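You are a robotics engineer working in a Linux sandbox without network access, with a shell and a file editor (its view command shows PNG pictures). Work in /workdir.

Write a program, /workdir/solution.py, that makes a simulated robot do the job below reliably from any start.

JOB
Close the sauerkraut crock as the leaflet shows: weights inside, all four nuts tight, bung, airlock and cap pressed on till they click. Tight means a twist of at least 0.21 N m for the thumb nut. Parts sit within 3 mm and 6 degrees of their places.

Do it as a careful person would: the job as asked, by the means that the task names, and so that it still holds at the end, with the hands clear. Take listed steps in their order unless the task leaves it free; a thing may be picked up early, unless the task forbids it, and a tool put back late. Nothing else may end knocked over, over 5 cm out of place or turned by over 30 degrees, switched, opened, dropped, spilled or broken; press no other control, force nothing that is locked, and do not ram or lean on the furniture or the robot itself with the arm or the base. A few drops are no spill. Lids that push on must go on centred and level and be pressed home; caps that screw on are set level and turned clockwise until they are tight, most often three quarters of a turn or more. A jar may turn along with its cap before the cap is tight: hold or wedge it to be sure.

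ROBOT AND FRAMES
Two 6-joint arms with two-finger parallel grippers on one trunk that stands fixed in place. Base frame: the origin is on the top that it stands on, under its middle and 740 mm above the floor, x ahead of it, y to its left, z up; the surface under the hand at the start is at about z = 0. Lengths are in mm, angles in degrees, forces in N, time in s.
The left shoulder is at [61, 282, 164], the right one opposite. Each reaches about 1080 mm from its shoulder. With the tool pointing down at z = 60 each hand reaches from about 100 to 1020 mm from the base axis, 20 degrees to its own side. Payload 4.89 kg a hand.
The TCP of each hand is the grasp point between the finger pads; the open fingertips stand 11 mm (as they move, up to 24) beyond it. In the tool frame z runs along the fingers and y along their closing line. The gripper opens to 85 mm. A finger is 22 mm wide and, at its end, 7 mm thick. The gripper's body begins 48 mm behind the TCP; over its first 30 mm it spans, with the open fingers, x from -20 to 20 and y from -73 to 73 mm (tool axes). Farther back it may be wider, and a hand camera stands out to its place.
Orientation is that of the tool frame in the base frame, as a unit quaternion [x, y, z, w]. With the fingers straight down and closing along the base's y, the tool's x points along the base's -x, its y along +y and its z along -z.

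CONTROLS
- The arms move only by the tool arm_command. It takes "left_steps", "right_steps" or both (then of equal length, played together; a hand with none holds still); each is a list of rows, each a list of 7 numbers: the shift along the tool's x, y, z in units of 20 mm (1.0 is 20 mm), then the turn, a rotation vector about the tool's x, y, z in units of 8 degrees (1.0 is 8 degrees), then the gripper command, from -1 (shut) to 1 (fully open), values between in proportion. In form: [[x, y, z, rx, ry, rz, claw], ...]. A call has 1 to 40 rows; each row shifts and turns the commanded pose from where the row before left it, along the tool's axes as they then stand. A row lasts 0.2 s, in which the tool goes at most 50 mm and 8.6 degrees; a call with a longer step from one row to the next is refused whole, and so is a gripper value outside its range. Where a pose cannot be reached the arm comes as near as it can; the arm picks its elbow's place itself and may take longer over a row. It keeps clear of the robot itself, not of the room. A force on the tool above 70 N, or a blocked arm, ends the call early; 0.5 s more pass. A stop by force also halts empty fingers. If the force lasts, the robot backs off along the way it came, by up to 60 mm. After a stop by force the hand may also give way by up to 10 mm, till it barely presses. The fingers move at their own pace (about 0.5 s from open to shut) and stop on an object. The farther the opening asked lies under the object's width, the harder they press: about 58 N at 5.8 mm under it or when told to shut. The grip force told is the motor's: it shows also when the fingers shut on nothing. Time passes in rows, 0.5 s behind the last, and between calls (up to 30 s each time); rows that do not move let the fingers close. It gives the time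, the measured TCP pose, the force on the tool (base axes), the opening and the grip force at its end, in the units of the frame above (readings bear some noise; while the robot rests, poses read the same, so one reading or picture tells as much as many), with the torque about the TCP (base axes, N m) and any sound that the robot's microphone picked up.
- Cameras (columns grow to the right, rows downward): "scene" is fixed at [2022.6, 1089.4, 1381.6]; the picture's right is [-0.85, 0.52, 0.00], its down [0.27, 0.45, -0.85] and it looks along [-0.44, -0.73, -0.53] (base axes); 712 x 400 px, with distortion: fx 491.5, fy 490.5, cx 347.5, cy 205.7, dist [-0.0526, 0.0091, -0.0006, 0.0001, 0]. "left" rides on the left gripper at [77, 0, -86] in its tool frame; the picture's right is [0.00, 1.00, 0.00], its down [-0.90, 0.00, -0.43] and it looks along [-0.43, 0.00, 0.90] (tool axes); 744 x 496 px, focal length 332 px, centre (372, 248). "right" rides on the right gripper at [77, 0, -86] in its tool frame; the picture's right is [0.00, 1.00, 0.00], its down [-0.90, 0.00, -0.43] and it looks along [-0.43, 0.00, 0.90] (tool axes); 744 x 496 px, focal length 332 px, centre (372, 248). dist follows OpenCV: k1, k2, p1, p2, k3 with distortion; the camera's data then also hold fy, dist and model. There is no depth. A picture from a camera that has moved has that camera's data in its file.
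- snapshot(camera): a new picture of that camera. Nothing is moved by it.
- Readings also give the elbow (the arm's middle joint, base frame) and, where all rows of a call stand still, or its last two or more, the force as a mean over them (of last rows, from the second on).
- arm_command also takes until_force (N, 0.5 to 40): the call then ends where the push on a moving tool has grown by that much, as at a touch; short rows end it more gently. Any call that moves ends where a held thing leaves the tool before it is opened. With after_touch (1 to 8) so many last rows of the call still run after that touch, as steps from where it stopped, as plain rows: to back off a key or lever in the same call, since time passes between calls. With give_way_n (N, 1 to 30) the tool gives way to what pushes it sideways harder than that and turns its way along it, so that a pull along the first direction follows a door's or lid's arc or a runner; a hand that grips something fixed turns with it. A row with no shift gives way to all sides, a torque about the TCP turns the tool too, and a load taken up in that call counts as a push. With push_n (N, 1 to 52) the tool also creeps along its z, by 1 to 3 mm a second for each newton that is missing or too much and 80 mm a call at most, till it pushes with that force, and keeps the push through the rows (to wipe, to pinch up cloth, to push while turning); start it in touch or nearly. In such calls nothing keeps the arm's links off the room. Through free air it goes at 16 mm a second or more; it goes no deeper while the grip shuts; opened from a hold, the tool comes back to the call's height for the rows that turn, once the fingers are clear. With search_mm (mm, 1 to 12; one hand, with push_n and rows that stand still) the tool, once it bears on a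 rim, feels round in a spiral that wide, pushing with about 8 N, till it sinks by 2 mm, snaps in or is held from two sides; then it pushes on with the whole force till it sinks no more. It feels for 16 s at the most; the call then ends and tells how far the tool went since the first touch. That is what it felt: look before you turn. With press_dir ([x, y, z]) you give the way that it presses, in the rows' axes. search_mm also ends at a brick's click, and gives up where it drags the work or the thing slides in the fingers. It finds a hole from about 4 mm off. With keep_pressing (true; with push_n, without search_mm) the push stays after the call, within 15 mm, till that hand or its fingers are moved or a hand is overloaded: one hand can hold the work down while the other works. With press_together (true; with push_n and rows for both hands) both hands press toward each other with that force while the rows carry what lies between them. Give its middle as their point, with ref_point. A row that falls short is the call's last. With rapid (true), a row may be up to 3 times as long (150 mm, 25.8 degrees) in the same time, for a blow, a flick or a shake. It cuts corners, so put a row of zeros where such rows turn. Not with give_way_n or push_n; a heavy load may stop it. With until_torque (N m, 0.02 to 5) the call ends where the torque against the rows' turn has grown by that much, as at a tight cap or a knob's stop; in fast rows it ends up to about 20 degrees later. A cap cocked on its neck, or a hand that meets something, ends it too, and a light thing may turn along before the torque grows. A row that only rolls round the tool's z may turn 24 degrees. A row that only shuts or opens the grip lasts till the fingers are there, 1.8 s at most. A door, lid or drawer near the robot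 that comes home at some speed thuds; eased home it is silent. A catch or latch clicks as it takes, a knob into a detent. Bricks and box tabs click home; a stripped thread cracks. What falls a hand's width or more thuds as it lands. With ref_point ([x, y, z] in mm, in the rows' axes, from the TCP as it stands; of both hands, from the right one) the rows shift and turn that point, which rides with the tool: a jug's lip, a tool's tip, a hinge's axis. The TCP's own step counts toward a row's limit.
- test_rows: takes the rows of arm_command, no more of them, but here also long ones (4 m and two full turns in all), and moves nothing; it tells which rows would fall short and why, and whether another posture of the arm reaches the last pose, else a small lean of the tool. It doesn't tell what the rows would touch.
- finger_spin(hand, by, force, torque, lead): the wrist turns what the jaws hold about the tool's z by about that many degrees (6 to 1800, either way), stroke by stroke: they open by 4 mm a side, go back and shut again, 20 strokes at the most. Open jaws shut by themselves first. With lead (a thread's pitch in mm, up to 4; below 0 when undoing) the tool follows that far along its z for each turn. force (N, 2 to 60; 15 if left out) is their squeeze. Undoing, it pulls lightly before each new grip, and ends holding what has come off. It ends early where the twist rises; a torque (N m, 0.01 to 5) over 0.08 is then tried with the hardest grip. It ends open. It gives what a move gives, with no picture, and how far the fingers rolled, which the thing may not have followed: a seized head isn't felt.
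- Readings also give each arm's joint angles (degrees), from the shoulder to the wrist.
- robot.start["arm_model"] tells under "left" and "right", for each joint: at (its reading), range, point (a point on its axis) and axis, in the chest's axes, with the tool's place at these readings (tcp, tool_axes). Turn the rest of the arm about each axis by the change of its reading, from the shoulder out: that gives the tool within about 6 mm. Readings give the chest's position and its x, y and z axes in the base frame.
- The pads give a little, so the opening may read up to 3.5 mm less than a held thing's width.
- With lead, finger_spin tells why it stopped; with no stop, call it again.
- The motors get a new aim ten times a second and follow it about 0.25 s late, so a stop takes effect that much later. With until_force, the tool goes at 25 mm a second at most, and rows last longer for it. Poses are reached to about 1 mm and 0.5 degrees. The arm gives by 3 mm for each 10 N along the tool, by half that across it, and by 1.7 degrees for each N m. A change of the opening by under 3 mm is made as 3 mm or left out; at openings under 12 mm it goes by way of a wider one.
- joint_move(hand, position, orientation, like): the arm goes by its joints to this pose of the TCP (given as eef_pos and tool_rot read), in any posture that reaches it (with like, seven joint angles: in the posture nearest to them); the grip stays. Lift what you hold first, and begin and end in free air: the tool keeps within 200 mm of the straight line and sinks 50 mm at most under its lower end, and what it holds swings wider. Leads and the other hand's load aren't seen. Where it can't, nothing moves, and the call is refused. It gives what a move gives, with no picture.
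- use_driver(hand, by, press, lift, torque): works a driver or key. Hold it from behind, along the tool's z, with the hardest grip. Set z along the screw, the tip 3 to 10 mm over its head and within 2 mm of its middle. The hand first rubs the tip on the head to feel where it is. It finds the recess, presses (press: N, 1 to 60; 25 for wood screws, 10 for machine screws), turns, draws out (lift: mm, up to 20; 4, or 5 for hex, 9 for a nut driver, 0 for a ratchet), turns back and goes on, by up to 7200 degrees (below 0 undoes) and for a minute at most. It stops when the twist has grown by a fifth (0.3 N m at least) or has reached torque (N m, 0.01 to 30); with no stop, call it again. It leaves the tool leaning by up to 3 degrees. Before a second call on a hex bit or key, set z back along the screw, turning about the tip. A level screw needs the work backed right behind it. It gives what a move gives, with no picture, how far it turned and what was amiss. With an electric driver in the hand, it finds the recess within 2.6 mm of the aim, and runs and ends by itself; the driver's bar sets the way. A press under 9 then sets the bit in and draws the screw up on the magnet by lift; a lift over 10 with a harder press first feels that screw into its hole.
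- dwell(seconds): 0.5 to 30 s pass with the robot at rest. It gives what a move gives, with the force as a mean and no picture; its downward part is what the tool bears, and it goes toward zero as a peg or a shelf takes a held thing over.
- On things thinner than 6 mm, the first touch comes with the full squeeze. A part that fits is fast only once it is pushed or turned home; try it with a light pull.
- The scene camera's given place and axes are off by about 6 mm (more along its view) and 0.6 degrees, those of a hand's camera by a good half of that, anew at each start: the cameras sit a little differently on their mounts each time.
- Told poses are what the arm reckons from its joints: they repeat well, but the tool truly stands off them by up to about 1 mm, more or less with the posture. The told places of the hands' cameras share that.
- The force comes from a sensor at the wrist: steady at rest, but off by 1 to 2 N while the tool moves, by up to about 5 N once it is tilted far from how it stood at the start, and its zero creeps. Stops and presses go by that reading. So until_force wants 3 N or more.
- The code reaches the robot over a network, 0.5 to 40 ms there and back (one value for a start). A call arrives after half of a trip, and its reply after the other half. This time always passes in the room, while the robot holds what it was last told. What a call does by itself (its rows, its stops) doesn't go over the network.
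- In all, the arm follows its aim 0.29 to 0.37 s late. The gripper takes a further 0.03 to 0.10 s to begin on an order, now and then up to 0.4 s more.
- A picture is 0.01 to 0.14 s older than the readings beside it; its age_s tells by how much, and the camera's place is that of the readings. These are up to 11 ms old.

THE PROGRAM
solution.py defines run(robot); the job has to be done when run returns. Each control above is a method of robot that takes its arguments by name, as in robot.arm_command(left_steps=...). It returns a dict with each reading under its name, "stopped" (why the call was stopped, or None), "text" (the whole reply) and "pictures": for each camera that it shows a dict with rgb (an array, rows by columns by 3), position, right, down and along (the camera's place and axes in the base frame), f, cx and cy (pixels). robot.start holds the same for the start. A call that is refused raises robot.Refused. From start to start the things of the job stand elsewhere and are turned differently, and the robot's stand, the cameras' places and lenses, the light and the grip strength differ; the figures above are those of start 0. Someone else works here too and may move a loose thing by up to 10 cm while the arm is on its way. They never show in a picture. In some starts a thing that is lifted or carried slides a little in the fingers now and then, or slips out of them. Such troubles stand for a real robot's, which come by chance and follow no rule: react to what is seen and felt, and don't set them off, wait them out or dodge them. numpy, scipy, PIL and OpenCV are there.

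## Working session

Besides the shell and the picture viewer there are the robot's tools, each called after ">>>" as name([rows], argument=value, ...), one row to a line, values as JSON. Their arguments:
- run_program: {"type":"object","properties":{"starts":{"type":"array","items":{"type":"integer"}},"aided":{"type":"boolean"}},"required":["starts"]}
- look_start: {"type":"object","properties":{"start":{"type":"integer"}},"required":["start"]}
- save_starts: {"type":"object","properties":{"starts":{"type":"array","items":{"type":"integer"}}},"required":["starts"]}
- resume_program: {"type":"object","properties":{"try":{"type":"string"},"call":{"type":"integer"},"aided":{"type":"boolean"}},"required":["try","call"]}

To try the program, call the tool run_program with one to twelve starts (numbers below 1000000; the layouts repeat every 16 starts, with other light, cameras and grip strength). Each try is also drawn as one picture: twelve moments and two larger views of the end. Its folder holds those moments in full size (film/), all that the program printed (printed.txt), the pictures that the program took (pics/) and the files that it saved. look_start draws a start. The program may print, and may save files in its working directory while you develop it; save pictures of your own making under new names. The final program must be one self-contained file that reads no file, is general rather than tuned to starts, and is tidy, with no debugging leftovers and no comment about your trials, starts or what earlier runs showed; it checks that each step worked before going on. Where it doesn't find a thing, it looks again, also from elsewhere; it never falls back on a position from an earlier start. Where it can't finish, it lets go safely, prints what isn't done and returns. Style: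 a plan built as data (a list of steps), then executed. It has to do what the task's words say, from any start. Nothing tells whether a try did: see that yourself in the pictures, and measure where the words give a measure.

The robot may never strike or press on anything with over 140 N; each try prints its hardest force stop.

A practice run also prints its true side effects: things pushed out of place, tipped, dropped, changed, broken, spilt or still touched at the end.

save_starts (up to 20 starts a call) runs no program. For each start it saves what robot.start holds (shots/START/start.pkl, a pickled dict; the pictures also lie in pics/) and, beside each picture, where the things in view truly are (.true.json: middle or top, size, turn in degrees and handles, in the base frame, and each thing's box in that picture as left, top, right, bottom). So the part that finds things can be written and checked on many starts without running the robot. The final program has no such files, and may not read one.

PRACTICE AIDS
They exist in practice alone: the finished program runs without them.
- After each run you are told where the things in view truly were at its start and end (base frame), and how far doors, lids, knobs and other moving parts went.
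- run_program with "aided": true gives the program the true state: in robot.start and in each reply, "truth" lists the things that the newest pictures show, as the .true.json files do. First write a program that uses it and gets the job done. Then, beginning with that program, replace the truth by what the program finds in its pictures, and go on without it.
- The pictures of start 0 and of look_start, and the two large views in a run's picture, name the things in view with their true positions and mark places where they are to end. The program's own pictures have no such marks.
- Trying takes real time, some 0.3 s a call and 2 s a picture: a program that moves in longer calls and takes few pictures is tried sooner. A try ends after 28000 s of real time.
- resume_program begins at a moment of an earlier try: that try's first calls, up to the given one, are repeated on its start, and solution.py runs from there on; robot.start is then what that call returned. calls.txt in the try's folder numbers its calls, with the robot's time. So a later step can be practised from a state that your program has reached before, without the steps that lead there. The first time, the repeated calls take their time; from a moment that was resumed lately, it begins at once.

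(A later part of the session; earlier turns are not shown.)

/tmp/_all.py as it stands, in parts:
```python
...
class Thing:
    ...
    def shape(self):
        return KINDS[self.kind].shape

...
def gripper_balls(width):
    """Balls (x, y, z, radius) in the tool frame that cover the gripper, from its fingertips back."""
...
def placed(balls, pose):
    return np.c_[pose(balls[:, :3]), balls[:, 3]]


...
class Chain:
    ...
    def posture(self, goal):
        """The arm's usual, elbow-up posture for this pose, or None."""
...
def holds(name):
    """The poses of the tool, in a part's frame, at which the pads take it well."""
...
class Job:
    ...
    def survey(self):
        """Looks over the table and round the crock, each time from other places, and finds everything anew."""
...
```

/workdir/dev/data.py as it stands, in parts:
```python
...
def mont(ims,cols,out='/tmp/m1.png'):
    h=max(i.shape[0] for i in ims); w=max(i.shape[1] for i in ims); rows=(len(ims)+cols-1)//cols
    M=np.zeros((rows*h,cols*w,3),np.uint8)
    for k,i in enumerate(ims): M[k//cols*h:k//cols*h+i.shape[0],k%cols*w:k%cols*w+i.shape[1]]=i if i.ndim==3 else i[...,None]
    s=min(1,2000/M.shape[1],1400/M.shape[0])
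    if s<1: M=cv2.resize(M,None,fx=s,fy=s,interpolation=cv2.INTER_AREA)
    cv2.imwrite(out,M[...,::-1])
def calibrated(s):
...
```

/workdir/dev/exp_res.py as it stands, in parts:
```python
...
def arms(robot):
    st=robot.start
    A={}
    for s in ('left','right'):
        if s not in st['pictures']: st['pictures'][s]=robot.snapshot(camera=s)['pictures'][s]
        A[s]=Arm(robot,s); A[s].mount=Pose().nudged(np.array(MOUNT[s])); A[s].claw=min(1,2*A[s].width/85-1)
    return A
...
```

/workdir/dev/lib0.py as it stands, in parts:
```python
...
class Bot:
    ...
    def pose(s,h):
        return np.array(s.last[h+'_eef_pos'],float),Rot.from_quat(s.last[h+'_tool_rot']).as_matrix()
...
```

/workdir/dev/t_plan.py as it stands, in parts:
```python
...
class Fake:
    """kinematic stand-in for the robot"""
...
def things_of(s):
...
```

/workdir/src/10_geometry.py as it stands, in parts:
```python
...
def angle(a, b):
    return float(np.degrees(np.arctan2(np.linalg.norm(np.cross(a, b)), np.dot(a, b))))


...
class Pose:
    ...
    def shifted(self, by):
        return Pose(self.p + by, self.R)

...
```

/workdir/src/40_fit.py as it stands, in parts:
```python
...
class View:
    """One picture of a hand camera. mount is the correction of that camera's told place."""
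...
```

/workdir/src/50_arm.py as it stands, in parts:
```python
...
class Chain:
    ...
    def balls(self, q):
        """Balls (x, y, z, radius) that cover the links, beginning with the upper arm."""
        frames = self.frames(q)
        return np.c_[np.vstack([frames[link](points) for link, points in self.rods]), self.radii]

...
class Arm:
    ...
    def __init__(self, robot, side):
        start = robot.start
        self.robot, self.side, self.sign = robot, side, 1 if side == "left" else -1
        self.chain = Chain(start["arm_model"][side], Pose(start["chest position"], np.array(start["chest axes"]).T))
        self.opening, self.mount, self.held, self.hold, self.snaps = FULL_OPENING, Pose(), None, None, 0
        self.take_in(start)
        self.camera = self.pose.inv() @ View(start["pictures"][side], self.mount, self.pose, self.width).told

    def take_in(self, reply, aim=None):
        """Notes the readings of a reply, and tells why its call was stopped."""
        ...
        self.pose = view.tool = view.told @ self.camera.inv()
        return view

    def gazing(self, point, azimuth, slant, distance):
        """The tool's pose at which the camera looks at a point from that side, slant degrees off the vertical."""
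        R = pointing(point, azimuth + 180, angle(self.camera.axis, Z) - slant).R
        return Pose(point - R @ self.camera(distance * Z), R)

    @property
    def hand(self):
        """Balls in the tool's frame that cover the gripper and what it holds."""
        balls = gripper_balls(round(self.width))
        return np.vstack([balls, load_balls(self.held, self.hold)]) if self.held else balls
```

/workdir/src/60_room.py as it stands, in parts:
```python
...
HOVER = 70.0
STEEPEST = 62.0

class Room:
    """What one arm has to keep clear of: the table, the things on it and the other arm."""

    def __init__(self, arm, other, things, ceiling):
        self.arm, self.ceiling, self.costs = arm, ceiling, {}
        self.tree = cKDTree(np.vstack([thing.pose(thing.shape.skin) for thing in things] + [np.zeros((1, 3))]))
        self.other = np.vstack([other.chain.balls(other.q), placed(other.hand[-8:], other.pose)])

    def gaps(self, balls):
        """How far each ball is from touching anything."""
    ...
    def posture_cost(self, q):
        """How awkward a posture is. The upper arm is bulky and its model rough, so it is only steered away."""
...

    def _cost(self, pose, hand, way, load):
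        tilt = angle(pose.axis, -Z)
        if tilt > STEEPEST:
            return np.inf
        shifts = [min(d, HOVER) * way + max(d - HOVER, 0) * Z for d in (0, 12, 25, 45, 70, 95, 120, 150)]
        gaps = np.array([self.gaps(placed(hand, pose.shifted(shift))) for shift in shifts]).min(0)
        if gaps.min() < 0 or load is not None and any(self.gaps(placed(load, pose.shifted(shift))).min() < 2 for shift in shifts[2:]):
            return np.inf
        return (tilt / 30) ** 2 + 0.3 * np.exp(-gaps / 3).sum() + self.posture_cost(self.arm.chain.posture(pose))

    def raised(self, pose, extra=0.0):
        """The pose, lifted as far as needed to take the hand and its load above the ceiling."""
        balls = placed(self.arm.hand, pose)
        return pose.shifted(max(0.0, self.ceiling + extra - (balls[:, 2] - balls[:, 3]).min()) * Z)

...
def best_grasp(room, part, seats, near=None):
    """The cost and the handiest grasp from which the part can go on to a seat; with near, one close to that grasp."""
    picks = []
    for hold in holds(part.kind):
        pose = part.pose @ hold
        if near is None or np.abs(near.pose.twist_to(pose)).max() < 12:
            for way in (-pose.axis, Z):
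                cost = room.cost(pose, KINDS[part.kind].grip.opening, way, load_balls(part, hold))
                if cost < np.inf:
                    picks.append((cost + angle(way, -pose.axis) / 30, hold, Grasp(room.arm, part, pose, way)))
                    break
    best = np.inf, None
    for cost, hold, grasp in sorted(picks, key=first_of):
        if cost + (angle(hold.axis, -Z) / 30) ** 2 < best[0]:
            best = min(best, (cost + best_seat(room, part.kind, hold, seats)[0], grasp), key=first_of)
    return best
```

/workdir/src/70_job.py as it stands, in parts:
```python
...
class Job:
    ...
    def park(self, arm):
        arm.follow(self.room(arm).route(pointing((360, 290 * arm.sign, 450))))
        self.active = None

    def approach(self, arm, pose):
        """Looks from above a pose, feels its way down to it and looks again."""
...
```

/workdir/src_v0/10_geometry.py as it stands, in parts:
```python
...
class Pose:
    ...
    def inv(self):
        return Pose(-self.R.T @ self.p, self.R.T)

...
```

```bash
cd /workdir; cat dev/t_plan.py dev/data.py dev/viz.py dev/t_find.py; ls runs /tmp/cache | head -80
```

```text
import os
exec(open('/workdir/dev/data.py').read())
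import time
class Fake:
    """kinematic stand-in for the robot"""
    def __init__(s,n): s.start=pickle.load(open(f'/workdir/shots/{n}/start.pkl','rb'))
def things_of(s):
    f=f'/tmp/cache/things{s}.pkl'
    if not os.path.exists(f):
        V,T=calibrated(s); known=[]
        for names in (['leaflet'],['crock'],*STOCK):
            W=[v for v in V if (v.tag=='leaflet')==(names==['leaflet']) and (v.tag!='near' or 'cup' in names)]
            known+=choose([c for name in names for c in find(name,W,known)],known)
        pickle.dump([(t.kind,t.pose.p,t.pose.R,t.score) for t in known],open(f,'wb'))
    return [Thing(k,Pose(p,R),sc) for k,p,R,sc in pickle.load(open(f,'rb'))]
WORST=[0]
def follow(arm,poses):
    for p in poses:
        q=arm.chain.solve(p,arm.q)
        assert arm.chain.allows(q,-2),(q,p.p)
        arm.q=q
        WORST[0]=min(WORST[0],LEAF.gaps(arm.chain.balls(q))[:11].min())
    arm.pose=arm.measured=poses[-1]
Arm.follow=follow
Arm.look=lambda arm:None
for s in map(int,sys.argv[1:]):
    job=Job(Fake(s)); TH=things_of(s); t0=time.time()
    LEAF=Room(job.arms[0],job.arms[1],[t for t in TH if t.kind=='leaflet'],0); LEAF.other=np.array([[0,0,1e4,1.]])
    for a in job.arms:
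        for p in (pointing((420,220*a.sign,400),0,45),pointing((500,290*a.sign,410),0,12)): job.travel(a,p)
    job.crock=[t for t in TH if t.kind=='crock'][0]; job.others=[t for t in TH if t.kind!='crock']
    out=[]
    for arm in job.arms:
        sides=sorted((job.crock.pose.yaw+90*k for k in range(4)),key=lambda yaw:wrap(yaw-90*arm.sign)**2)
        for side,slant,dist in zip(sides,(25,42,42),(260,320,320)): job.gaze(arm,job.crock.pose(90*Z),side,slant,dist)
    out.append(f'walk L{WORST[0]:.0f}'); 
    for place in [*WEIGHTS,GASKET,LID,*NUTS,BUNG,CUP,FLOAT,CAP]:
        WORST[0]=0
        parts=[t for t in job.others if t.kind==place.kind]; part=max(parts,key=score_of)
        c,g=min((best_grasp(job.room(a,part),part,job.seats(place)) for a in job.arms),key=first_of)
        if g is None: out.append(f'{place.kind} NONE'); job.others.remove(part); job.fitted[place]=Thing(place.kind,job.crock.pose@place.seat); continue
        a=g.arm
        try:
            a.width=85; job.travel(a,g.hover); a.glide(g.hover); a.glide(g.pose); a.held,a.hold=part,part.pose.inv()@g.pose; a.width=KINDS[part.kind].grip.width; job.others.remove(part); a.glide(g.hover)
            c2,pose=best_seat(job.room(a),part.kind,a.hold,job.seats(place))
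            hover=pose.shifted((job.top+14-(pose@a.hold.inv()).p[2])*Z)
            job.travel(a,hover.shifted(40*Z-35*hover.R[:,0])); a.glide(hover); a.glide(pose); a.held=None; a.glide(pose.shifted(70*Z))
        except Setback as e: out.append(f'!!{e}'); a.held=None
        job.fitted[place]=Thing(place.kind,job.crock.pose@place.seat)
        out.append(f'{place.kind[:3]} {a.side[0]}{c:.0f}'+(f' t{angle(g.pose.axis,-Z):.0f}/{angle(pose.axis,-Z):.0f}' if angle(g.pose.axis,-Z)>7 else '')+(f' L{WORST[0]:.0f}' if WORST[0]<0 else ''))
    print(s,'|'.join(out),f'{time.time()-t0:.0f}s',flush=True)
import sys; sys.path.insert(0,'/workdir/dev')
from viz import *
exec(load_src(int(os.environ.get('UPTO',99))))
np.set_printoptions(suppress=True,precision=1,linewidth=190)
def views_of(LOG):
    out=[]
    for tag,side,rgb,p,R,mp,mR,tp,tR,w in LOG:
        v=View(dict(rgb=rgb,position=p,right=R[:,0],down=R[:,1],along=R[:,2],f=332.,cx=372,cy=248),Pose(mp,mR),Pose(tp,tR),w); v.tag=tag; v.side=side; out.append(v)
    return out
def survey(s):
    LOG,T=pickle.load(open(glob.glob(f'/workdir/runs/01[56]_start{16+s}/log.pkl')[0],'rb'))
    return views_of(LOG),T
def mont(ims,cols,out='/tmp/m1.png'):
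    h=max(i.shape[0] for i in ims); w=max(i.shape[1] for i in ims); rows=(len(ims)+cols-1)//cols
    M=np.zeros((rows*h,cols*w,3),np.uint8)
    for k,i in enumerate(ims): M[k//cols*h:k//cols*h+i.shape[0],k%cols*w:k%cols*w+i.shape[1]]=i if i.ndim==3 else i[...,None]
    s=min(1,2000/M.shape[1],1400/M.shape[0])
    if s<1: M=cv2.resize(M,None,fx=s,fy=s,interpolation=cv2.INTER_AREA)
    cv2.imwrite(out,M[...,::-1])
def calibrated(s):
    f=f'/tmp/cache/cal{s}.pkl'
    V,T=survey(s)
    if not os.path.exists(f):
        c=[t for t in T if 'kraut' in t['name']][0]; M={}
        for side in ('left','right'):
            C=[v for v in V if v.side==side and v.tag=='cal']; m=mount_from_fingers(C[0])
            for v in C: v.mount=m
            m2,ck=calibrate(C,upright(*c['centre'][:2],0,c['yaw'])); M[side]=(m2.p,m2.R,m.p)
            print(s,side,m.p,Pose().twist_to(m2),ck.p-c['centre'],round(ck.yaw-c['yaw'],1))
        pickle.dump(M,open(f,'wb'))
    M=pickle.load(open(f,'rb'))
    for v in V: v.mount=Pose(*M[v.side][:2]); v.rough=Pose(M[v.side][2])
    return V,T
def crop(v,p,mm=45,size=200):
    c=v.project(np.array(p,float)); r=mm*v.f/np.linalg.norm(v.camera.p-p); k=size/2/r
    return cv2.warpAffine(v.rgb,np.array([[k,0,size/2-k*c[0]],[0,k,size/2-k*c[1]]]),(size,size),flags=cv2.INTER_CUBIC)
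def overlay(v,things,col=(0,255,0),im=None):
    im=v.rgb.copy() if im is None else im
    for t in things:
        pts,_=t.shape.contour(t.pose.inv()(v.camera.p)); P=t.pose(pts); P=P[v.shows(P)]
        for u in v.project(P): im[int(round(u[1])),int(round(u[0]))]=col
    return im
NAME={'kraut crock':'crock','crock leaflet':'leaflet','lid tray':'tray','airlock tray':'tray','stoneware weight':'weight','crock gasket':'gasket','crock lid':'lid','airlock cap':'cap','airlock float':'float','thumb nut':'nut','airlock cup':'cup','rubber bung':'bung'}
import sys,glob,pickle,json,os
def load_src(upto=99):
    code=''.join(open(f).read() for f in sorted(glob.glob('/workdir/src/*.py')) if int(os.path.basename(f)[:2])<=upto)
    open('/tmp/_all.py','w').write(code)
    return compile(code,'/tmp/_all.py','exec')
import os; os.environ['UPTO']='45'
exec(open('/workdir/dev/data.py').read())
import time
def report(s,known,T,cands):
    out=[]
    for name,kind in KINDS.items():
        d=[]; F=[f for f in known if f.kind==name]
        for f in F:
            C=[t for t in T if NAME.get(t['name'])==name]
            if not C: d.append(f'{f.score:.2f}'); continue
            mid=f.pose(f.shape.bounds.mean(0)) if name!='leaflet' else f.pose.p
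            t=min(C,key=lambda t:np.linalg.norm(mid[:2]-t['centre'][:2])); e=mid-t['centre']
            if not kind.grip: e[2]=0
            dy=(f.pose.yaw-t['yaw']+90*(name=='leaflet')+kind.period/2)%kind.period-kind.period/2 if kind.period>60 else 0
            bad=np.abs(e).max()>6 or abs(f.pose.tilt-t['tilt'])>9 or abs(dy)>3
            d.append(f'{f.score:.2f}'+(f' !!{e} yaw{dy:.0f} tilt{f.pose.tilt:.0f}/{t["tilt"]}' if bad else ''))
        R=[c.score for c in cands if c.kind==name and all(np.linalg.norm(c.middle-f.middle)>20 for f in F)]
        out.append(f"{name} {' '.join(d)}"+(' MISSING' if len(F)<kind.count else '')+(f' ({max(R):.2f})' if R else ''))
    print(s,'|'.join(out),end=' ')
if __name__=='__main__':
  for s in map(int,sys.argv[1:]):
    V,T=calibrated(s); known=[]; cands=[]; t0=time.time()
    for names in (['leaflet'],['crock'],['tray'],['stand','weight','gasket','lid'],['cap','float','nut','cup','bung']):
        W=[v for v in V if (v.tag=='leaflet')==(names==['leaflet']) and v.tag!='near']
        C=[c for name in names for c in find(name,W,known)]; cands+=C
        known+=choose(C,known)
    report(s,known,T,cands); print(f'{time.time()-t0:.0f}s',flush=True)
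/tmp/cache:
cal0.pkl
cal1.pkl
cal10.pkl
cal11.pkl
cal12.pkl
cal13.pkl
cal14.pkl
cal15.pkl
cal2.pkl
cal3.pkl
cal4.pkl
cal5.pkl
cal6.pkl
cal7.pkl
cal8.pkl
cal9.pkl
things0.pkl

runs:
002_start1
003_start0
004_start0
006_start0
006_start2
007_start0
008_start0
009_start0
010_start0
011_start0
012_start0
013_start0
014_start0
015_start16
015_start17
015_start18
015_start19
015_start20
015_start21
015_start22
015_start23
016_start24
016_start25
016_start26
016_start27
016_start28
016_start29
016_start30
016_start31
```

View /workdir/start0/pics/000_scene.png

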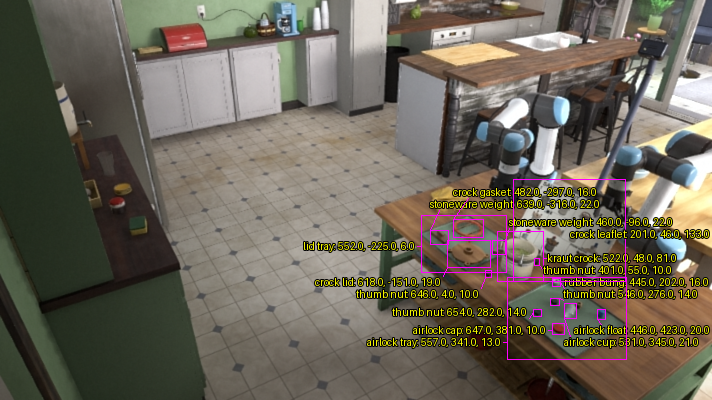

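```bash
cd /workdir; export OMP_NUM_THREADS=1
python3 - <<'E'
import re
p='src/50_arm.py'; s=open(p).read()
s=s.replace("""        self.camera = self.pose.inv() @ View(start["pictures"][side], self.mount, self.pose, self.width).told
""","""        self.camera = self.pose.inv() @ View(start["pictures"][side], self.mount, self.pose, self.width).told
        self.parked = self.bulk
""")
s=s.rstrip('\n')+'''

    @property
    def bulk(self):
        """Balls that cover the whole arm as it stands."""
        return np.vstack([self.chain.balls(self.q), placed(self.hand, self.pose)])


'''
open(p,'w').write(s)
p='src/60_room.py'; s=open(p).read()
s=s.replace("self.other = np.vstack([other.chain.balls(other.q), placed(other.hand[-8:], other.pose)])","self.other = other.parked[other.parked[:, 3] > 12]")
s=s.replace("the things on it and the other arm.","the things on it and the other, parked arm.")
open(p,'w').write(s)
p='src/70_job.py'; s=open(p).read()
s=s.replace("""        self.active = None

    def approach""","""        self.active, arm.parked = None, arm.bulk

    def approach""")
open(p,'w').write(s)
E
cat > /tmp/mk.py <<'E'
import os
exec(open('/workdir/dev/t_plan.py').read().split("WORST=[0]")[0])
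for s in map(int,sys.argv[1:]): things_of(s)
E
(python3 /tmp/mk.py 1 2 3 4 5 6 7 8 &  python3 /tmp/mk.py 9 10 11 12 13 14 15; wait); python3 dev/t_plan.py 0
```

```text
0 walk L-12|wei r1|wei l1 L-10|gas r1 t15/15 L-10|lid r0|nut r1|nut l5 t15/15 L-20|nut l1 t15/15|nut r1 t15/15 L-10|bun l1 L-10|cup l10 t33/60 L-21|!!the right arm has no free way|flo r2 t15/60 L-10|cap l6 t15/15 L-21 85s
```

```bash
cd /workdir; export OMP_NUM_THREADS=1
python3 -m cProfile -s tottime dev/t_plan.py 0 | head -30
```

```text
0 walk L-12|wei r1|wei l1 L-10|gas r1 t15/15 L-10|lid r0|nut r1|nut l5 t15/15 L-20|nut l1 t15/15|nut r1 t15/15 L-10|bun l1 L-10|cup l10 t33/60 L-21|!!the right arm has no free way|flo r2 t15/60 L-10|cap l6 t15/15 L-21 93s
         23613049 function calls (23509765 primitive calls) in 93.470 seconds

   Ordered by: internal time

   ncalls  tottime  percall  cumtime  percall filename:lineno(function)
    76765   69.532    0.001   73.492    0.001 _all.py:903(gaps)
   705426    1.843    0.000    1.843    0.000 {method 'reduce' of 'numpy.ufunc' objects}
   178562    1.734    0.000    2.388    0.000 _index_tricks_impl.py:344(__getitem__)
    76765    1.373    0.000    1.373    0.000 {built-in method scipy.spatial._distance_pybind.cdist_euclidean}
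    45672    1.206    0.000    4.671    0.000 _all.py:28(rotvec)
     5797    1.114    0.000   12.272    0.002 _all.py:764(solve)
       85    1.061    0.012    1.473    0.017 _all.py:898(__init__)
   328615    0.922    0.000    0.980    0.000 _all.py:61(__call__)
   290762    0.854    0.000    1.193    0.000 _all.py:58(__matmul__)
    45676    0.794    0.000    1.574    0.000 numeric.py:2373(isclose)
    56186    0.791    0.000    2.554    0.000 numeric.py:1556(cross)
  2105060    0.756    0.000    0.756    0.000 {built-in method numpy.array}
    46165    0.745    0.000    2.790    0.000 _all.py:754(frames)
   323155    0.667    0.000    0.988    0.000 _all.py:757(<genexpr>)
    42054    0.640    0.000    0.982    0.000 _linalg.py:1689(svd)
   337222    0.617    0.000    0.963    0.000 numeric.py:1420(normalize_axis_tuple)
   168558    0.434    0.000    1.587    0.000 numeric.py:1482(moveaxis)
     7194    0.361    0.000   88.558    0.012 _all.py:926(_cost)
   655172    0.304    0.000    0.796    0.000 _all.py:55(__init__)
  1837011    0.273    0.000    0.274    0.000 {built-in method builtins.isinstance}
   153575    0.260    0.000    0.452    0.000 fromnumeric.py:41(_wrapit)
    37144    0.253    0.000    0.573    0.000 _linalg.py:382(solve)
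   128989    0.246    0.000    0.331    0.000 _twodim_base_impl.py:176(eye)
   182704    0.230    0.000    0.635    0.000 fromnumeric.py:89(_wrapreduction_any_all)
```

```bash
cd /workdir; export OMP_NUM_THREADS=1
cat > /tmp/t.py <<'E'
import os
exec(open('/workdir/dev/t_plan.py').read().split("WORST=[0]")[0])
TH=things_of(0)
P=np.vstack([t.pose(t.shape.skin) for t in TH]); print(len(P))
nut=[t for t in TH if t.kind=='nut'][0]
Q=np.vstack([placed(gripper_balls(40),(nut.pose@h).shifted(d*Z)) for h in holds('nut')[:30] for d in (0,25,70,150)])
for kw in (dict(),dict(balanced_tree=False),dict(balanced_tree=False,compact_nodes=False),dict(balanced_tree=False,compact_nodes=False,leafsize=64)):
    t0=time.time(); T=cKDTree(P,**kw); t1=time.time()
    for eps in (0,0.05):
        t2=time.time(); d=T.query(Q[:,:3],distance_upper_bound=72,eps=eps)[0]; print(kw,eps,round(t1-t0,3),round(time.time()-t2,3))
E
python3 /tmp/t.py
```

```text
76103
{} 0 0.018 0.179
{} 0.05 0.018 0.161
{'balanced_tree': False} 0 0.011 0.175
{'balanced_tree': False} 0.05 0.011 0.16
{'balanced_tree': False, 'compact_nodes': False} 0 0.008 0.01
{'balanced_tree': False, 'compact_nodes': False} 0.05 0.008 0.007
{'balanced_tree': False, 'compact_nodes': False, 'leafsize': 64} 0 0.006 0.011
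{'balanced_tree': False, 'compact_nodes': False, 'leafsize': 64} 0.05 0.006 0.008
```

```bash
cd /workdir; export OMP_NUM_THREADS=1
sed -i 's/self.tree = cKDTree(np.vstack(\[thing.pose(thing.shape.skin) for thing in things\] + \[np.zeros((1, 3))\]))/points = np.vstack([thing.pose(thing.shape.skin) for thing in things] + [np.zeros((1, 3))])\n        self.tree = cKDTree(points, balanced_tree=False, compact_nodes=False)/' src/60_room.py
sed -i 's|return (tilt / 30) \*\* 2 + 0.3 \* np.exp(-gaps / 3).sum()|return lean_cost(pose) + 0.15 * np.exp(-gaps / 3).sum()|; s|if cost + (angle(hold.axis, -Z) / 30) \*\* 2 < best\[0\]|if cost + lean_cost(hold) < best[0]|' src/60_room.py
python3 - <<'E'
p='/workdir/src/60_room.py'; s=open(p).read()
s=s.replace('''class Room:''','''def lean_cost(pose):
    lean = angle(pose.axis, -Z)
    return lean / 15 + (lean / 30) ** 2 if lean < STEEPEST else np.inf


class Room:''')
s=s.replace('''        tilt = angle(pose.axis, -Z)
        if tilt > STEEPEST:
''','''        if lean_cost(pose) == np.inf:
''')
open(p,'w').write(s)
E
cat > /tmp/t.py <<'E'
import os
exec(open('/workdir/dev/t_plan.py').read().split("WORST=[0]")[0])
job=Job(Fake(0))
for a in job.arms:
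    print(a.side,a.chain.at,a.chain.limits.tolist()); print(a.chain.points); print(a.chain.axes)
for s in range(16):
    TH=things_of(s); l=[t for t in TH if t.kind=='leaflet'][0]; c=[t for t in TH if t.kind=='crock'][0]
    print(s,'leaf',l.pose.p,round(l.pose.yaw),'crock',c.pose.p,'trays',[t.pose.p[:2].round() for t in TH if t.kind=='tray'],'lid',[t.pose.p[:2].round() for t in TH if t.kind=='lid'])
E
python3 /tmp/t.py; grep -h -i -A3 "side effect\|leaflet" runs/015_start16/printed.txt | head; ls runs/015_start16
```

```text
left [ -0.6 -24.1 106.8  82.6  90.   -0.6] [[-170.0, 170.0], [-95.0, 112.0], [2.0, 164.0], [-66.0, 273.0], [-170.0, 170.0], [-175.0, 175.0]]
[[  60.1  420.1  164. ]
 [  61.4  282.1  164. ]
 [-113.5  411.3  551.9]
 [ 275.2  415.2  602.2]
 [ 276.4  288.2  602.2]
 [ 376.4  289.2  502.1]]
[[ 0.  0. -1.]
 [-0.  1.  0.]
 [-0.  1.  0.]
 [ 0. -1.  0.]
 [ 1.  0. -0.]
 [ 0. -0.  1.]]
right [22.6 13.9 79.5 93.5 90.  22.8] [[-170.0, 170.0], [-95.0, 112.0], [2.0, 164.0], [-66.0, 273.0], [-170.0, 170.0], [-175.0, 175.0]]
[[  59.7 -419.9  164. ]
 [   6.8 -292.5  164. ]
 [ 151.2 -374.4  576.6]
 [ 512.5 -224.2  553.2]
 [ 463.8 -107.   553.2]
 [ 556.3  -68.5  453.4]]
[[ 0.   0.   1. ]
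 [-0.4  0.9  0. ]
 [-0.4  0.9  0. ]
 [ 0.4 -0.9  0. ]
 [-0.9 -0.4 -0. ]
 [ 0.  -0.  -1. ]]
0 leaf [200.8  47.1   0. ] 6 crock [521.1  48.1  -0. ] trays [array([ 552., -224.]), array([557., 343.])] lid [array([ 617., -150.])]
1 leaf [203.7 -53.7  -0. ] 12 crock [601.8  63.7  -0. ] trays [array([554., 358.]), array([ 560., -221.])] lid [array([ 627., -149.])]
2 leaf [208.5 -67.5  -0. ] 9 crock [510.9  15.5  -0. ] trays [array([576., 307.]), array([ 563., -266.])] lid [array([ 621., -184.])]
3 leaf [206.8 -25.8  -0. ] -10 crock [532.3 -10.2  -0. ] trays [array([ 563., -293.]), array([542., 257.])] lid [array([ 620., -209.])]
4 leaf [195.1 -65.   -0. ] 11 crock [511.6 -37.3  -0. ] trays [array([ 558., -341.]), array([550., 253.])] lid [array([ 625., -266.])]
5 leaf [181.6  44.7  -0. ] 0 crock [438.3  87.6   0. ] trays [array([ 557., -190.]), array([555., 381.])] lid [array([ 623., -115.])]
6 leaf [186.   22.5   0. ] -3 crock [520.3   0.2   0. ] trays [array([ 555., -267.]), array([546., 298.])] lid [array([ 621., -191.])]
7 leaf [180.9  39.6   0. ] -7 crock [564.5 175.    0. ] trays [array([548., 447.]), array([ 575., -145.])] lid [array([637., -71.])]
8 leaf [193.8  25.   -0. ] -5 crock [524.4 -43.4  -0. ] trays [array([ 554., -349.]), array([552., 254.])] lid [array([ 616., -269.])]
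9 leaf [202.4 101.5  -0. ] 6 crock [421.9  87.4   0. ] trays [array([548., 356.]), array([ 562., -230.])] lid [array([ 621., -150.])]
10 leaf [214.4 -17.2   0. ] 4 crock [446.4 -52.1  -0. ] trays [array([ 549., -352.]), array([548., 255.])] lid [array([ 606., -268.])]
11 leaf [200.8  97.6  -0. ] -1 crock [560.3 119.1  -0. ] trays [array([548., 407.]), array([ 561., -165.])] lid [array([623., -89.])]
12 leaf [171.   54.4   0. ] -2 crock [567.1  60.   -0. ] trays [array([549., 355.]), array([ 567., -257.])] lid [array([ 634., -183.])]
13 leaf [203.5   8.   -0. ] -5 crock [496.   33.7  -0. ] trays [array([ 555., -286.]), array([533., 333.])] lid [array([ 629., -217.])]
14 leaf [189.7  13.5   0. ] -9 crock [515.3 -34.7   0. ] trays [array([ 556., -350.]), array([548., 255.])] lid [array([ 614., -269.])]
15 leaf [203.8  44.7   0. ] -3 crock [471.3 -36.3   0. ] trays [array([ 557., -325.]), array([548., 255.])] lid [array([ 624., -249.])]
calls.txt
film
film.png
log.pkl
pics
printed.txt
solution.py
```

```bash
cd /workdir; export OMP_NUM_THREADS=1
python3 - <<'E'
p='/workdir/src/60_room.py'; s=open(p).read()
a=s.index('    def _cost(self'); b=s.index('    def raised(self')
s=s[:a]+'''    def _cost(self, pose, hand, way, load):
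        if lean_cost(pose) == np.inf:
            return np.inf
        steps = [pose.shifted(min(d, HOVER) * way + max(d - HOVER, 0) * Z) for d in (0, 12, 25, 45, 70, 100, 130, 170, 220)]
        gaps = self.gaps(np.vstack([placed(hand, step) for step in steps])).reshape(len(steps), -1).min(0)
        if gaps.min() < 0 or load is not None and self.gaps(np.vstack([placed(load, step) for step in steps[2:]])).min() < 2:
            return np.inf
        postures = [self.posture_cost(self.arm.chain.posture(step)) for step in (steps[0], steps[-1])]
        return lean_cost(pose) + 0.15 * np.exp(-gaps / 3).sum() + max(postures)

'''+s[b:]
open(p,'w').write(s)
E
(python3 dev/t_plan.py 0 1 2 3 4 5 6 7 > /tmp/a.txt 2>&1 &  python3 dev/t_plan.py 8 9 10 11 12 13 14 15 > /tmp/b.txt 2>&1; wait); cat /tmp/a.txt /tmp/b.txt
```

```text
0 walk L-10|wei r1|wei l1 L-10|gas r1 L-10|lid r0|nut l2 L-12|nut l6 L-24|nut l3 t15/15|nut r3 t15/15 L-10|bun l1 L-10|cup l16 t33/60 L-21|flo l6 t15/15 L-32|cap l7 L-27 29s
Traceback (most recent call last):
  File "/workdir/dev/t_plan.py", line 35, in <module>
    for side,slant,dist in zip(sides,(25,42,42),(260,320,320)): job.gaze(arm,job.crock.pose(90*Z),side,slant,dist)
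                                                                ~~~~~~~~^^^^^^^^^^^^^^^^^^^^^^^^^^^^^^^^^^^^^^^^^^
  File "/tmp/_all.py", line 1108, in gaze
    self.travel(arm, min(poses, key=lambda pose: room.cost(pose, FULL_OPENING) + poses.index(pose)))
    ~~~~~~~~~~~^^^^^^^^^^^^^^^^^^^^^^^^^^^^^^^^^^^^^^^^^^^^^^^^^^^^^^^^^^^^^^^^^^^^^^^^^^^^^^^^^^^^^
  File "/tmp/_all.py", line 1088, in travel
    arm.follow(room.route(room.raised(goal)))
               ~~~~~~~~~~^^^^^^^^^^^^^^^^^^^
  File "/tmp/_all.py", line 962, in route
    raise Setback(f"the {arm.side} arm has no free way")
Setback: the left arm has no free way
8 walk L0|wei r1|wei r1|gas r1|lid r0|nut r1|nut r1|nut l2|nut l1|bun r1|cup l11 t45/45|flo l2|cap l2 27s
9 walk L-10|wei r1|wei l1 L-10|gas r1 L-10|lid r0|nut r1|nut l11 t30/30 L-24|nut l4 t15/15 L-2|nut r5 t28/15 L-10|bun l3 t15/15 L-10|cup l20 t60/30 L-58|flo l4 t15/15 L-6|cap r15 t45/45 L-18 25s
10 walk L-18|wei r0|wei r1|gas r1|lid r0|nut l0|nut l1|nut l0|nut l3 t15/15|bun l1|cup l11 t45/45|flo l1|cap l1 27s
Traceback (most recent call last):
  File "/workdir/dev/t_plan.py", line 35, in <module>
    for side,slant,dist in zip(sides,(25,42,42),(260,320,320)): job.gaze(arm,job.crock.pose(90*Z),side,slant,dist)
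                                                                ~~~~~~~~^^^^^^^^^^^^^^^^^^^^^^^^^^^^^^^^^^^^^^^^^^
  File "/tmp/_all.py", line 1108, in gaze
    self.travel(arm, min(poses, key=lambda pose: room.cost(pose, FULL_OPENING) + poses.index(pose)))
    ~~~~~~~~~~~^^^^^^^^^^^^^^^^^^^^^^^^^^^^^^^^^^^^^^^^^^^^^^^^^^^^^^^^^^^^^^^^^^^^^^^^^^^^^^^^^^^^^
  File "/tmp/_all.py", line 1088, in travel
    arm.follow(room.route(room.raised(goal)))
               ~~~~~~~~~~^^^^^^^^^^^^^^^^^^^
  File "/tmp/_all.py", line 962, in route
    raise Setback(f"the {arm.side} arm has no free way")
Setback: the right arm has no free way
```

```bash
cd /workdir; head -c 1500 runs/015_start16/calls.txt; echo; cat runs/015_start16/printed.txt | head; cat dev/exp6.py; cat dev/exp_head.py; ls runs/015_start16/pics | head -30
```

```text
1 2.3 s arm_command
2 2.3 s snapshot
3 4.4 s arm_command
4 4.5 s snapshot
5 6.3 s arm_command
6 9.0 s arm_command
7 9.0 s snapshot
8 11.1 s arm_command
9 11.1 s snapshot
10 13.0 s arm_command
11 15.7 s arm_command
12 15.7 s snapshot
13 19.2 s arm_command
14 19.2 s snapshot
15 22.5 s arm_command
16 22.5 s snapshot
17 28.0 s arm_command
18 28.0 s snapshot
19 31.5 s arm_command
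20 31.6 s snapshot
21 35.4 s arm_command
22 38.5 s arm_command
23 38.5 s snapshot
24 42.0 s arm_command
25 42.0 s snapshot
26 45.1 s arm_command
27 45.1 s snapshot
28 50.6 s arm_command

45.9657416343689
import time
def run(robot):
    T0=time.time()
    A={s:Arm(robot,s) for s in ('left','right')}
    TR={}
    def snap(a,tag):
        r=robot.snapshot(camera=a.side)
        for t in r['truth']: TR[(t['name'],tuple(t['centre']))]=t
        p=r['pictures'][a.side]; v=View(p,Pose(),None,a.width); a.pose=v.tool=v.told@a.camera.inv()
        LOG.append((tag,a.side,v.rgb,v.told.p,v.told.R,v.mount.p,v.mount.R,v.tool.p,v.tool.R,v.width))
    for t in robot.start['truth']: TR[(t['name'],tuple(t['centre']))]=t
    for s,sg in (('left',1),('right',-1)):
        a=A[s]; travel(a,tool((420,sg*220,400),0,45),400); snap(a,'leaflet')
        travel(a,tool((500,sg*290,410),0,12),400); snap(a,'survey')
        travel(a,tool((360,sg*290,450),0,0),400)
    c=[t for t in TR.values() if 'kraut' in t['name']][0]['centre']
    for s,sg in (('left',1),('right',-1)):
        a=A[s]
        for yaw,z in ((0,330),(-sg*90,260),(-sg*170,290)):
            travel(a,tool((*c[:2],z),yaw)); snap(a,'cal')
        for x,y in ((470,280),(610,280)) if s=='left' else ():
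            travel(a,tool((x,y,215),-90 if x>500 else 0),215); snap(a,'near')
        travel(a,tool((360,sg*290,450),0,0),300)
    pickle.dump((LOG,list(TR.values())),open('log.pkl','wb'))
    print(time.time()-T0)
import pickle
np.set_printoptions(suppress=True,precision=2,linewidth=170)
LOG=[]
def note(arm,tag):
    r=arm.reply; s=arm.side
    extra=[l for l in r['text'].split('\n') if not l.startswith(('left_','right_','chest','time','left joints','right joints'))]
    print(f"{tag}: t={r['time']} p={arm.measured.p} w={arm.width} gf={r[s+'_gripper_force']} F={arm.force} T={r[s+'_ft_torque']}",*extra)
def truth(robot,name,r=None):
    return [t for t in (r or robot.snapshot(camera='scene'))['truth'] if name in t['name']]
def look(arm,tag):
    v=arm.look(); LOG.append((tag,arm.side,v.rgb,v.told.p,v.told.R,v.mount.p,v.mount.R,v.tool.p,v.tool.R,v.width)); pickle.dump(LOG,open('log.pkl','wb')); return v
def travel(arm,goal,h=260):
    a=Pose((*arm.pose.p[:2],max(h,arm.pose.p[2])),arm.pose.R); b=Pose((*goal.p[:2],max(h,goal.p[2])),goal.R)
    for extra in (0,360):
        path=line(arm.pose,a)+sweep(a,b,extra)+line(b,goal); q=arm.q
        for p in path:
            q=arm.chain.solve(p,q)
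            if not arm.chain.allows(q): break
        else: 
            ok=arm.play(path)
            if not ok or np.abs(q-arm.q).max()>2: note(arm,'TRAVEL'); print(q,arm.q)
            return
    raise RuntimeError('no way')
def tool(p,yaw,pitch=0): return Pose(p,turn(Z,yaw)@turn(Y,pitch)@DOWN)
def setup(robot,crock):
    A={s:Arm(robot,s) for s in ('left','right')}
    for s,sg in (('left',1),('right',-1)): travel(A[s],tool((420,sg*300,400),0))
    for s,sg in (('left',1),('right',-1)):
        a=A[s]; V=[]
        for yaw,z in ((0,330),(-sg*90,260),(sg*60,290)):
            travel(a,tool((*crock.p[:2],z),yaw)); V.append(look(a,'cal'))
        m=mount_from_fingers(V[0])
        for v in V: v.mount=m
        a.mount,c=calibrate(V,crock); print(s,m.p,Pose().twist_to(a.mount),c.p,c.yaw)
        travel(a,tool((420,sg*300,400),0))
    return A
FLAT=np.array([10,10,0,0,0,10.]); HAND=np.array([3,1,3,1,5,1.])
000_left.json
000_left.png
000_right.json
000_right.png
000_scene.json
000_scene.png
002_left.json
002_left.png
004_left.json
004_left.png
008_right.json
008_right.png
010_right.json
010_right.png
014_left.json
014_left.png
017_left.json
017_left.png
019_left.json
019_left.png
022_left.json
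022_left.png
024_left.json
024_left.png
028_right.json
028_right.png
031_right.json
031_right.png
033_right.json
033_right.png
```

```bash
cd /workdir; export OMP_NUM_THREADS=1
cat > /tmp/t.py <<'E'
import os
exec(open('/workdir/dev/t_plan.py').read().split("WORST=[0]")[0])
for s in range(16):
    V,T=survey(s); L=[t for t in T if 'leaflet' in t['name']]
    job=Job(Fake(16+s if 16+s in (16,17,21,25) else s)); TH=things_of(s)
    LEAF=Room(job.arms[0],job.arms[1],[t for t in TH if t.kind=='leaflet'],0); LEAF.other=np.array([[0,0,1e4,1.]])
    out=[]
    for v in V:
        a=job.arms[v.side=='right']; q=a.chain.posture(v.tool)
        if q is None: out.append('?'); continue
        g=LEAF.gaps(a.chain.balls(q))[:11]
        if g.min()<5: out.append(f'{v.side[0]}{v.tag[:3]} {g.min():.0f}@{g.argmin()}')
    a=job.arms[0]; g=LEAF.gaps(a.chain.balls(a.q))[:11]
    print(s,[(np.round(t['centre'][:2]).tolist(),t['yaw']) for t in L],f'start {g.min():.0f}',out)
E
python3 /tmp/t.py
```

```text
0 [([201.0, 46.0], 96.0)] start -7 ['lsur -10@1', 'lnea -7@1', 'lnea -7@1']
1 [([200.0, -53.0], 102.0)] start 104 []
2 [([208.0, -69.0], 99.0)] start 104 []
3 [([206.0, -25.0], 79.0)] start 104 ['rsur 3@1']
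4 [([194.0, -66.0], 101.0)] start 104 []
5 [([182.0, 44.0], 90.0)] start -16 ['lsur -10@1', 'lnea -7@1', 'lnea -7@1']
6 [([184.0, 22.0], 87.0)] start 104 []
7 [([182.0, 40.0], 83.0)] start -27 []
8 [([194.0, 27.0], 85.0)] start 104 []
9 [([201.0, 101.0], 96.0), ([202.0, 101.0], 96.0)] start -17 ['llea 3@4', 'lsur -10@0', 'lnea -7@0', 'lnea -9@4']
10 [([214.0, -18.0], 94.0)] start 104 []
11 [([200.0, 97.0], 89.0)] start -7 []
12 [([171.0, 55.0], 88.0), ([172.0, 55.0], 87.0)] start -16 ['llea 0@4', 'lsur -13@1', 'lnea -10@1', 'lnea -11@4']
13 [([203.0, 7.0], 85.0)] start 104 []
14 [([188.0, 14.0], 81.0)] start 104 []
15 [([204.0, 45.0], 87.0)] start 104 []
```

```bash
cd /workdir; export OMP_NUM_THREADS=1
cat > /tmp/t.py <<'E'
import os
exec(open('/workdir/dev/t_plan.py').read().split("WORST=[0]")[0])
for s in (0,5,7,9,11,12):
    job=Job(Fake(s)); TH=things_of(s); l=[t for t in TH if t.kind=='leaflet'][0]
    a=job.arms[0]; B=a.chain.balls(a.q)[:11]; P=l.pose(l.shape.skin)
    D=distance.cdist(B[:,:3],P)-B[:,3:]; i,j=np.unravel_index(D.argmin(),D.shape)
    print(s,a.pose.p,a.q,D.min().round(),i,B[i],l.shape.skin[j])
V,T=calibrated(7); V2,_=calibrated(9)
mont([v.rgb for v in V+V2 if v.tag=='leaflet'],2)
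E
python3 /tmp/t.py
```

```text
0 [376.4 289.1 359.8] [ -0.6 -24.1 106.8  82.6  90.   -0.6] -10.0 1 [ 61.5 270.1 164.   60. ] [-72.4 210.  156.6]
5 [385.2 277.5 378.5] [  1.4 -22.  102.8  81.   90.    1.2] -6.0 1 [ 56.5 269.8 164.1  60. ] [-72.4 210.  156.6]
7 [304.5 364.3 337.5] [-19.6 -39.6 116.7  77.2  89.9 -19.6] -27.0 1 [110.3 278.7 164.   60. ] [-71.6 210.  162.6]
9 [389.5 270.7 390.5] [  2.6 -20.6 100.2  79.5  90.    2.6] -2.0 0 [ 53.8 282.2 164.   60. ] [-72.4 192.  156.6]
11 [451.6 332.9 392.3] [ -7.  -15.   96.2  81.2  90.   -7. ] -7.0 1 [ 78.2 271.1 164.   60. ] [-72.4 174.  156.6]
12 [476.2 296.2 323.3] [ -1.5 -10.7 103.1  92.4  89.9  -1.5] -16.0 1 [ 64.  269.7 163.9  60. ] [-72.4 210.  156.6]
```

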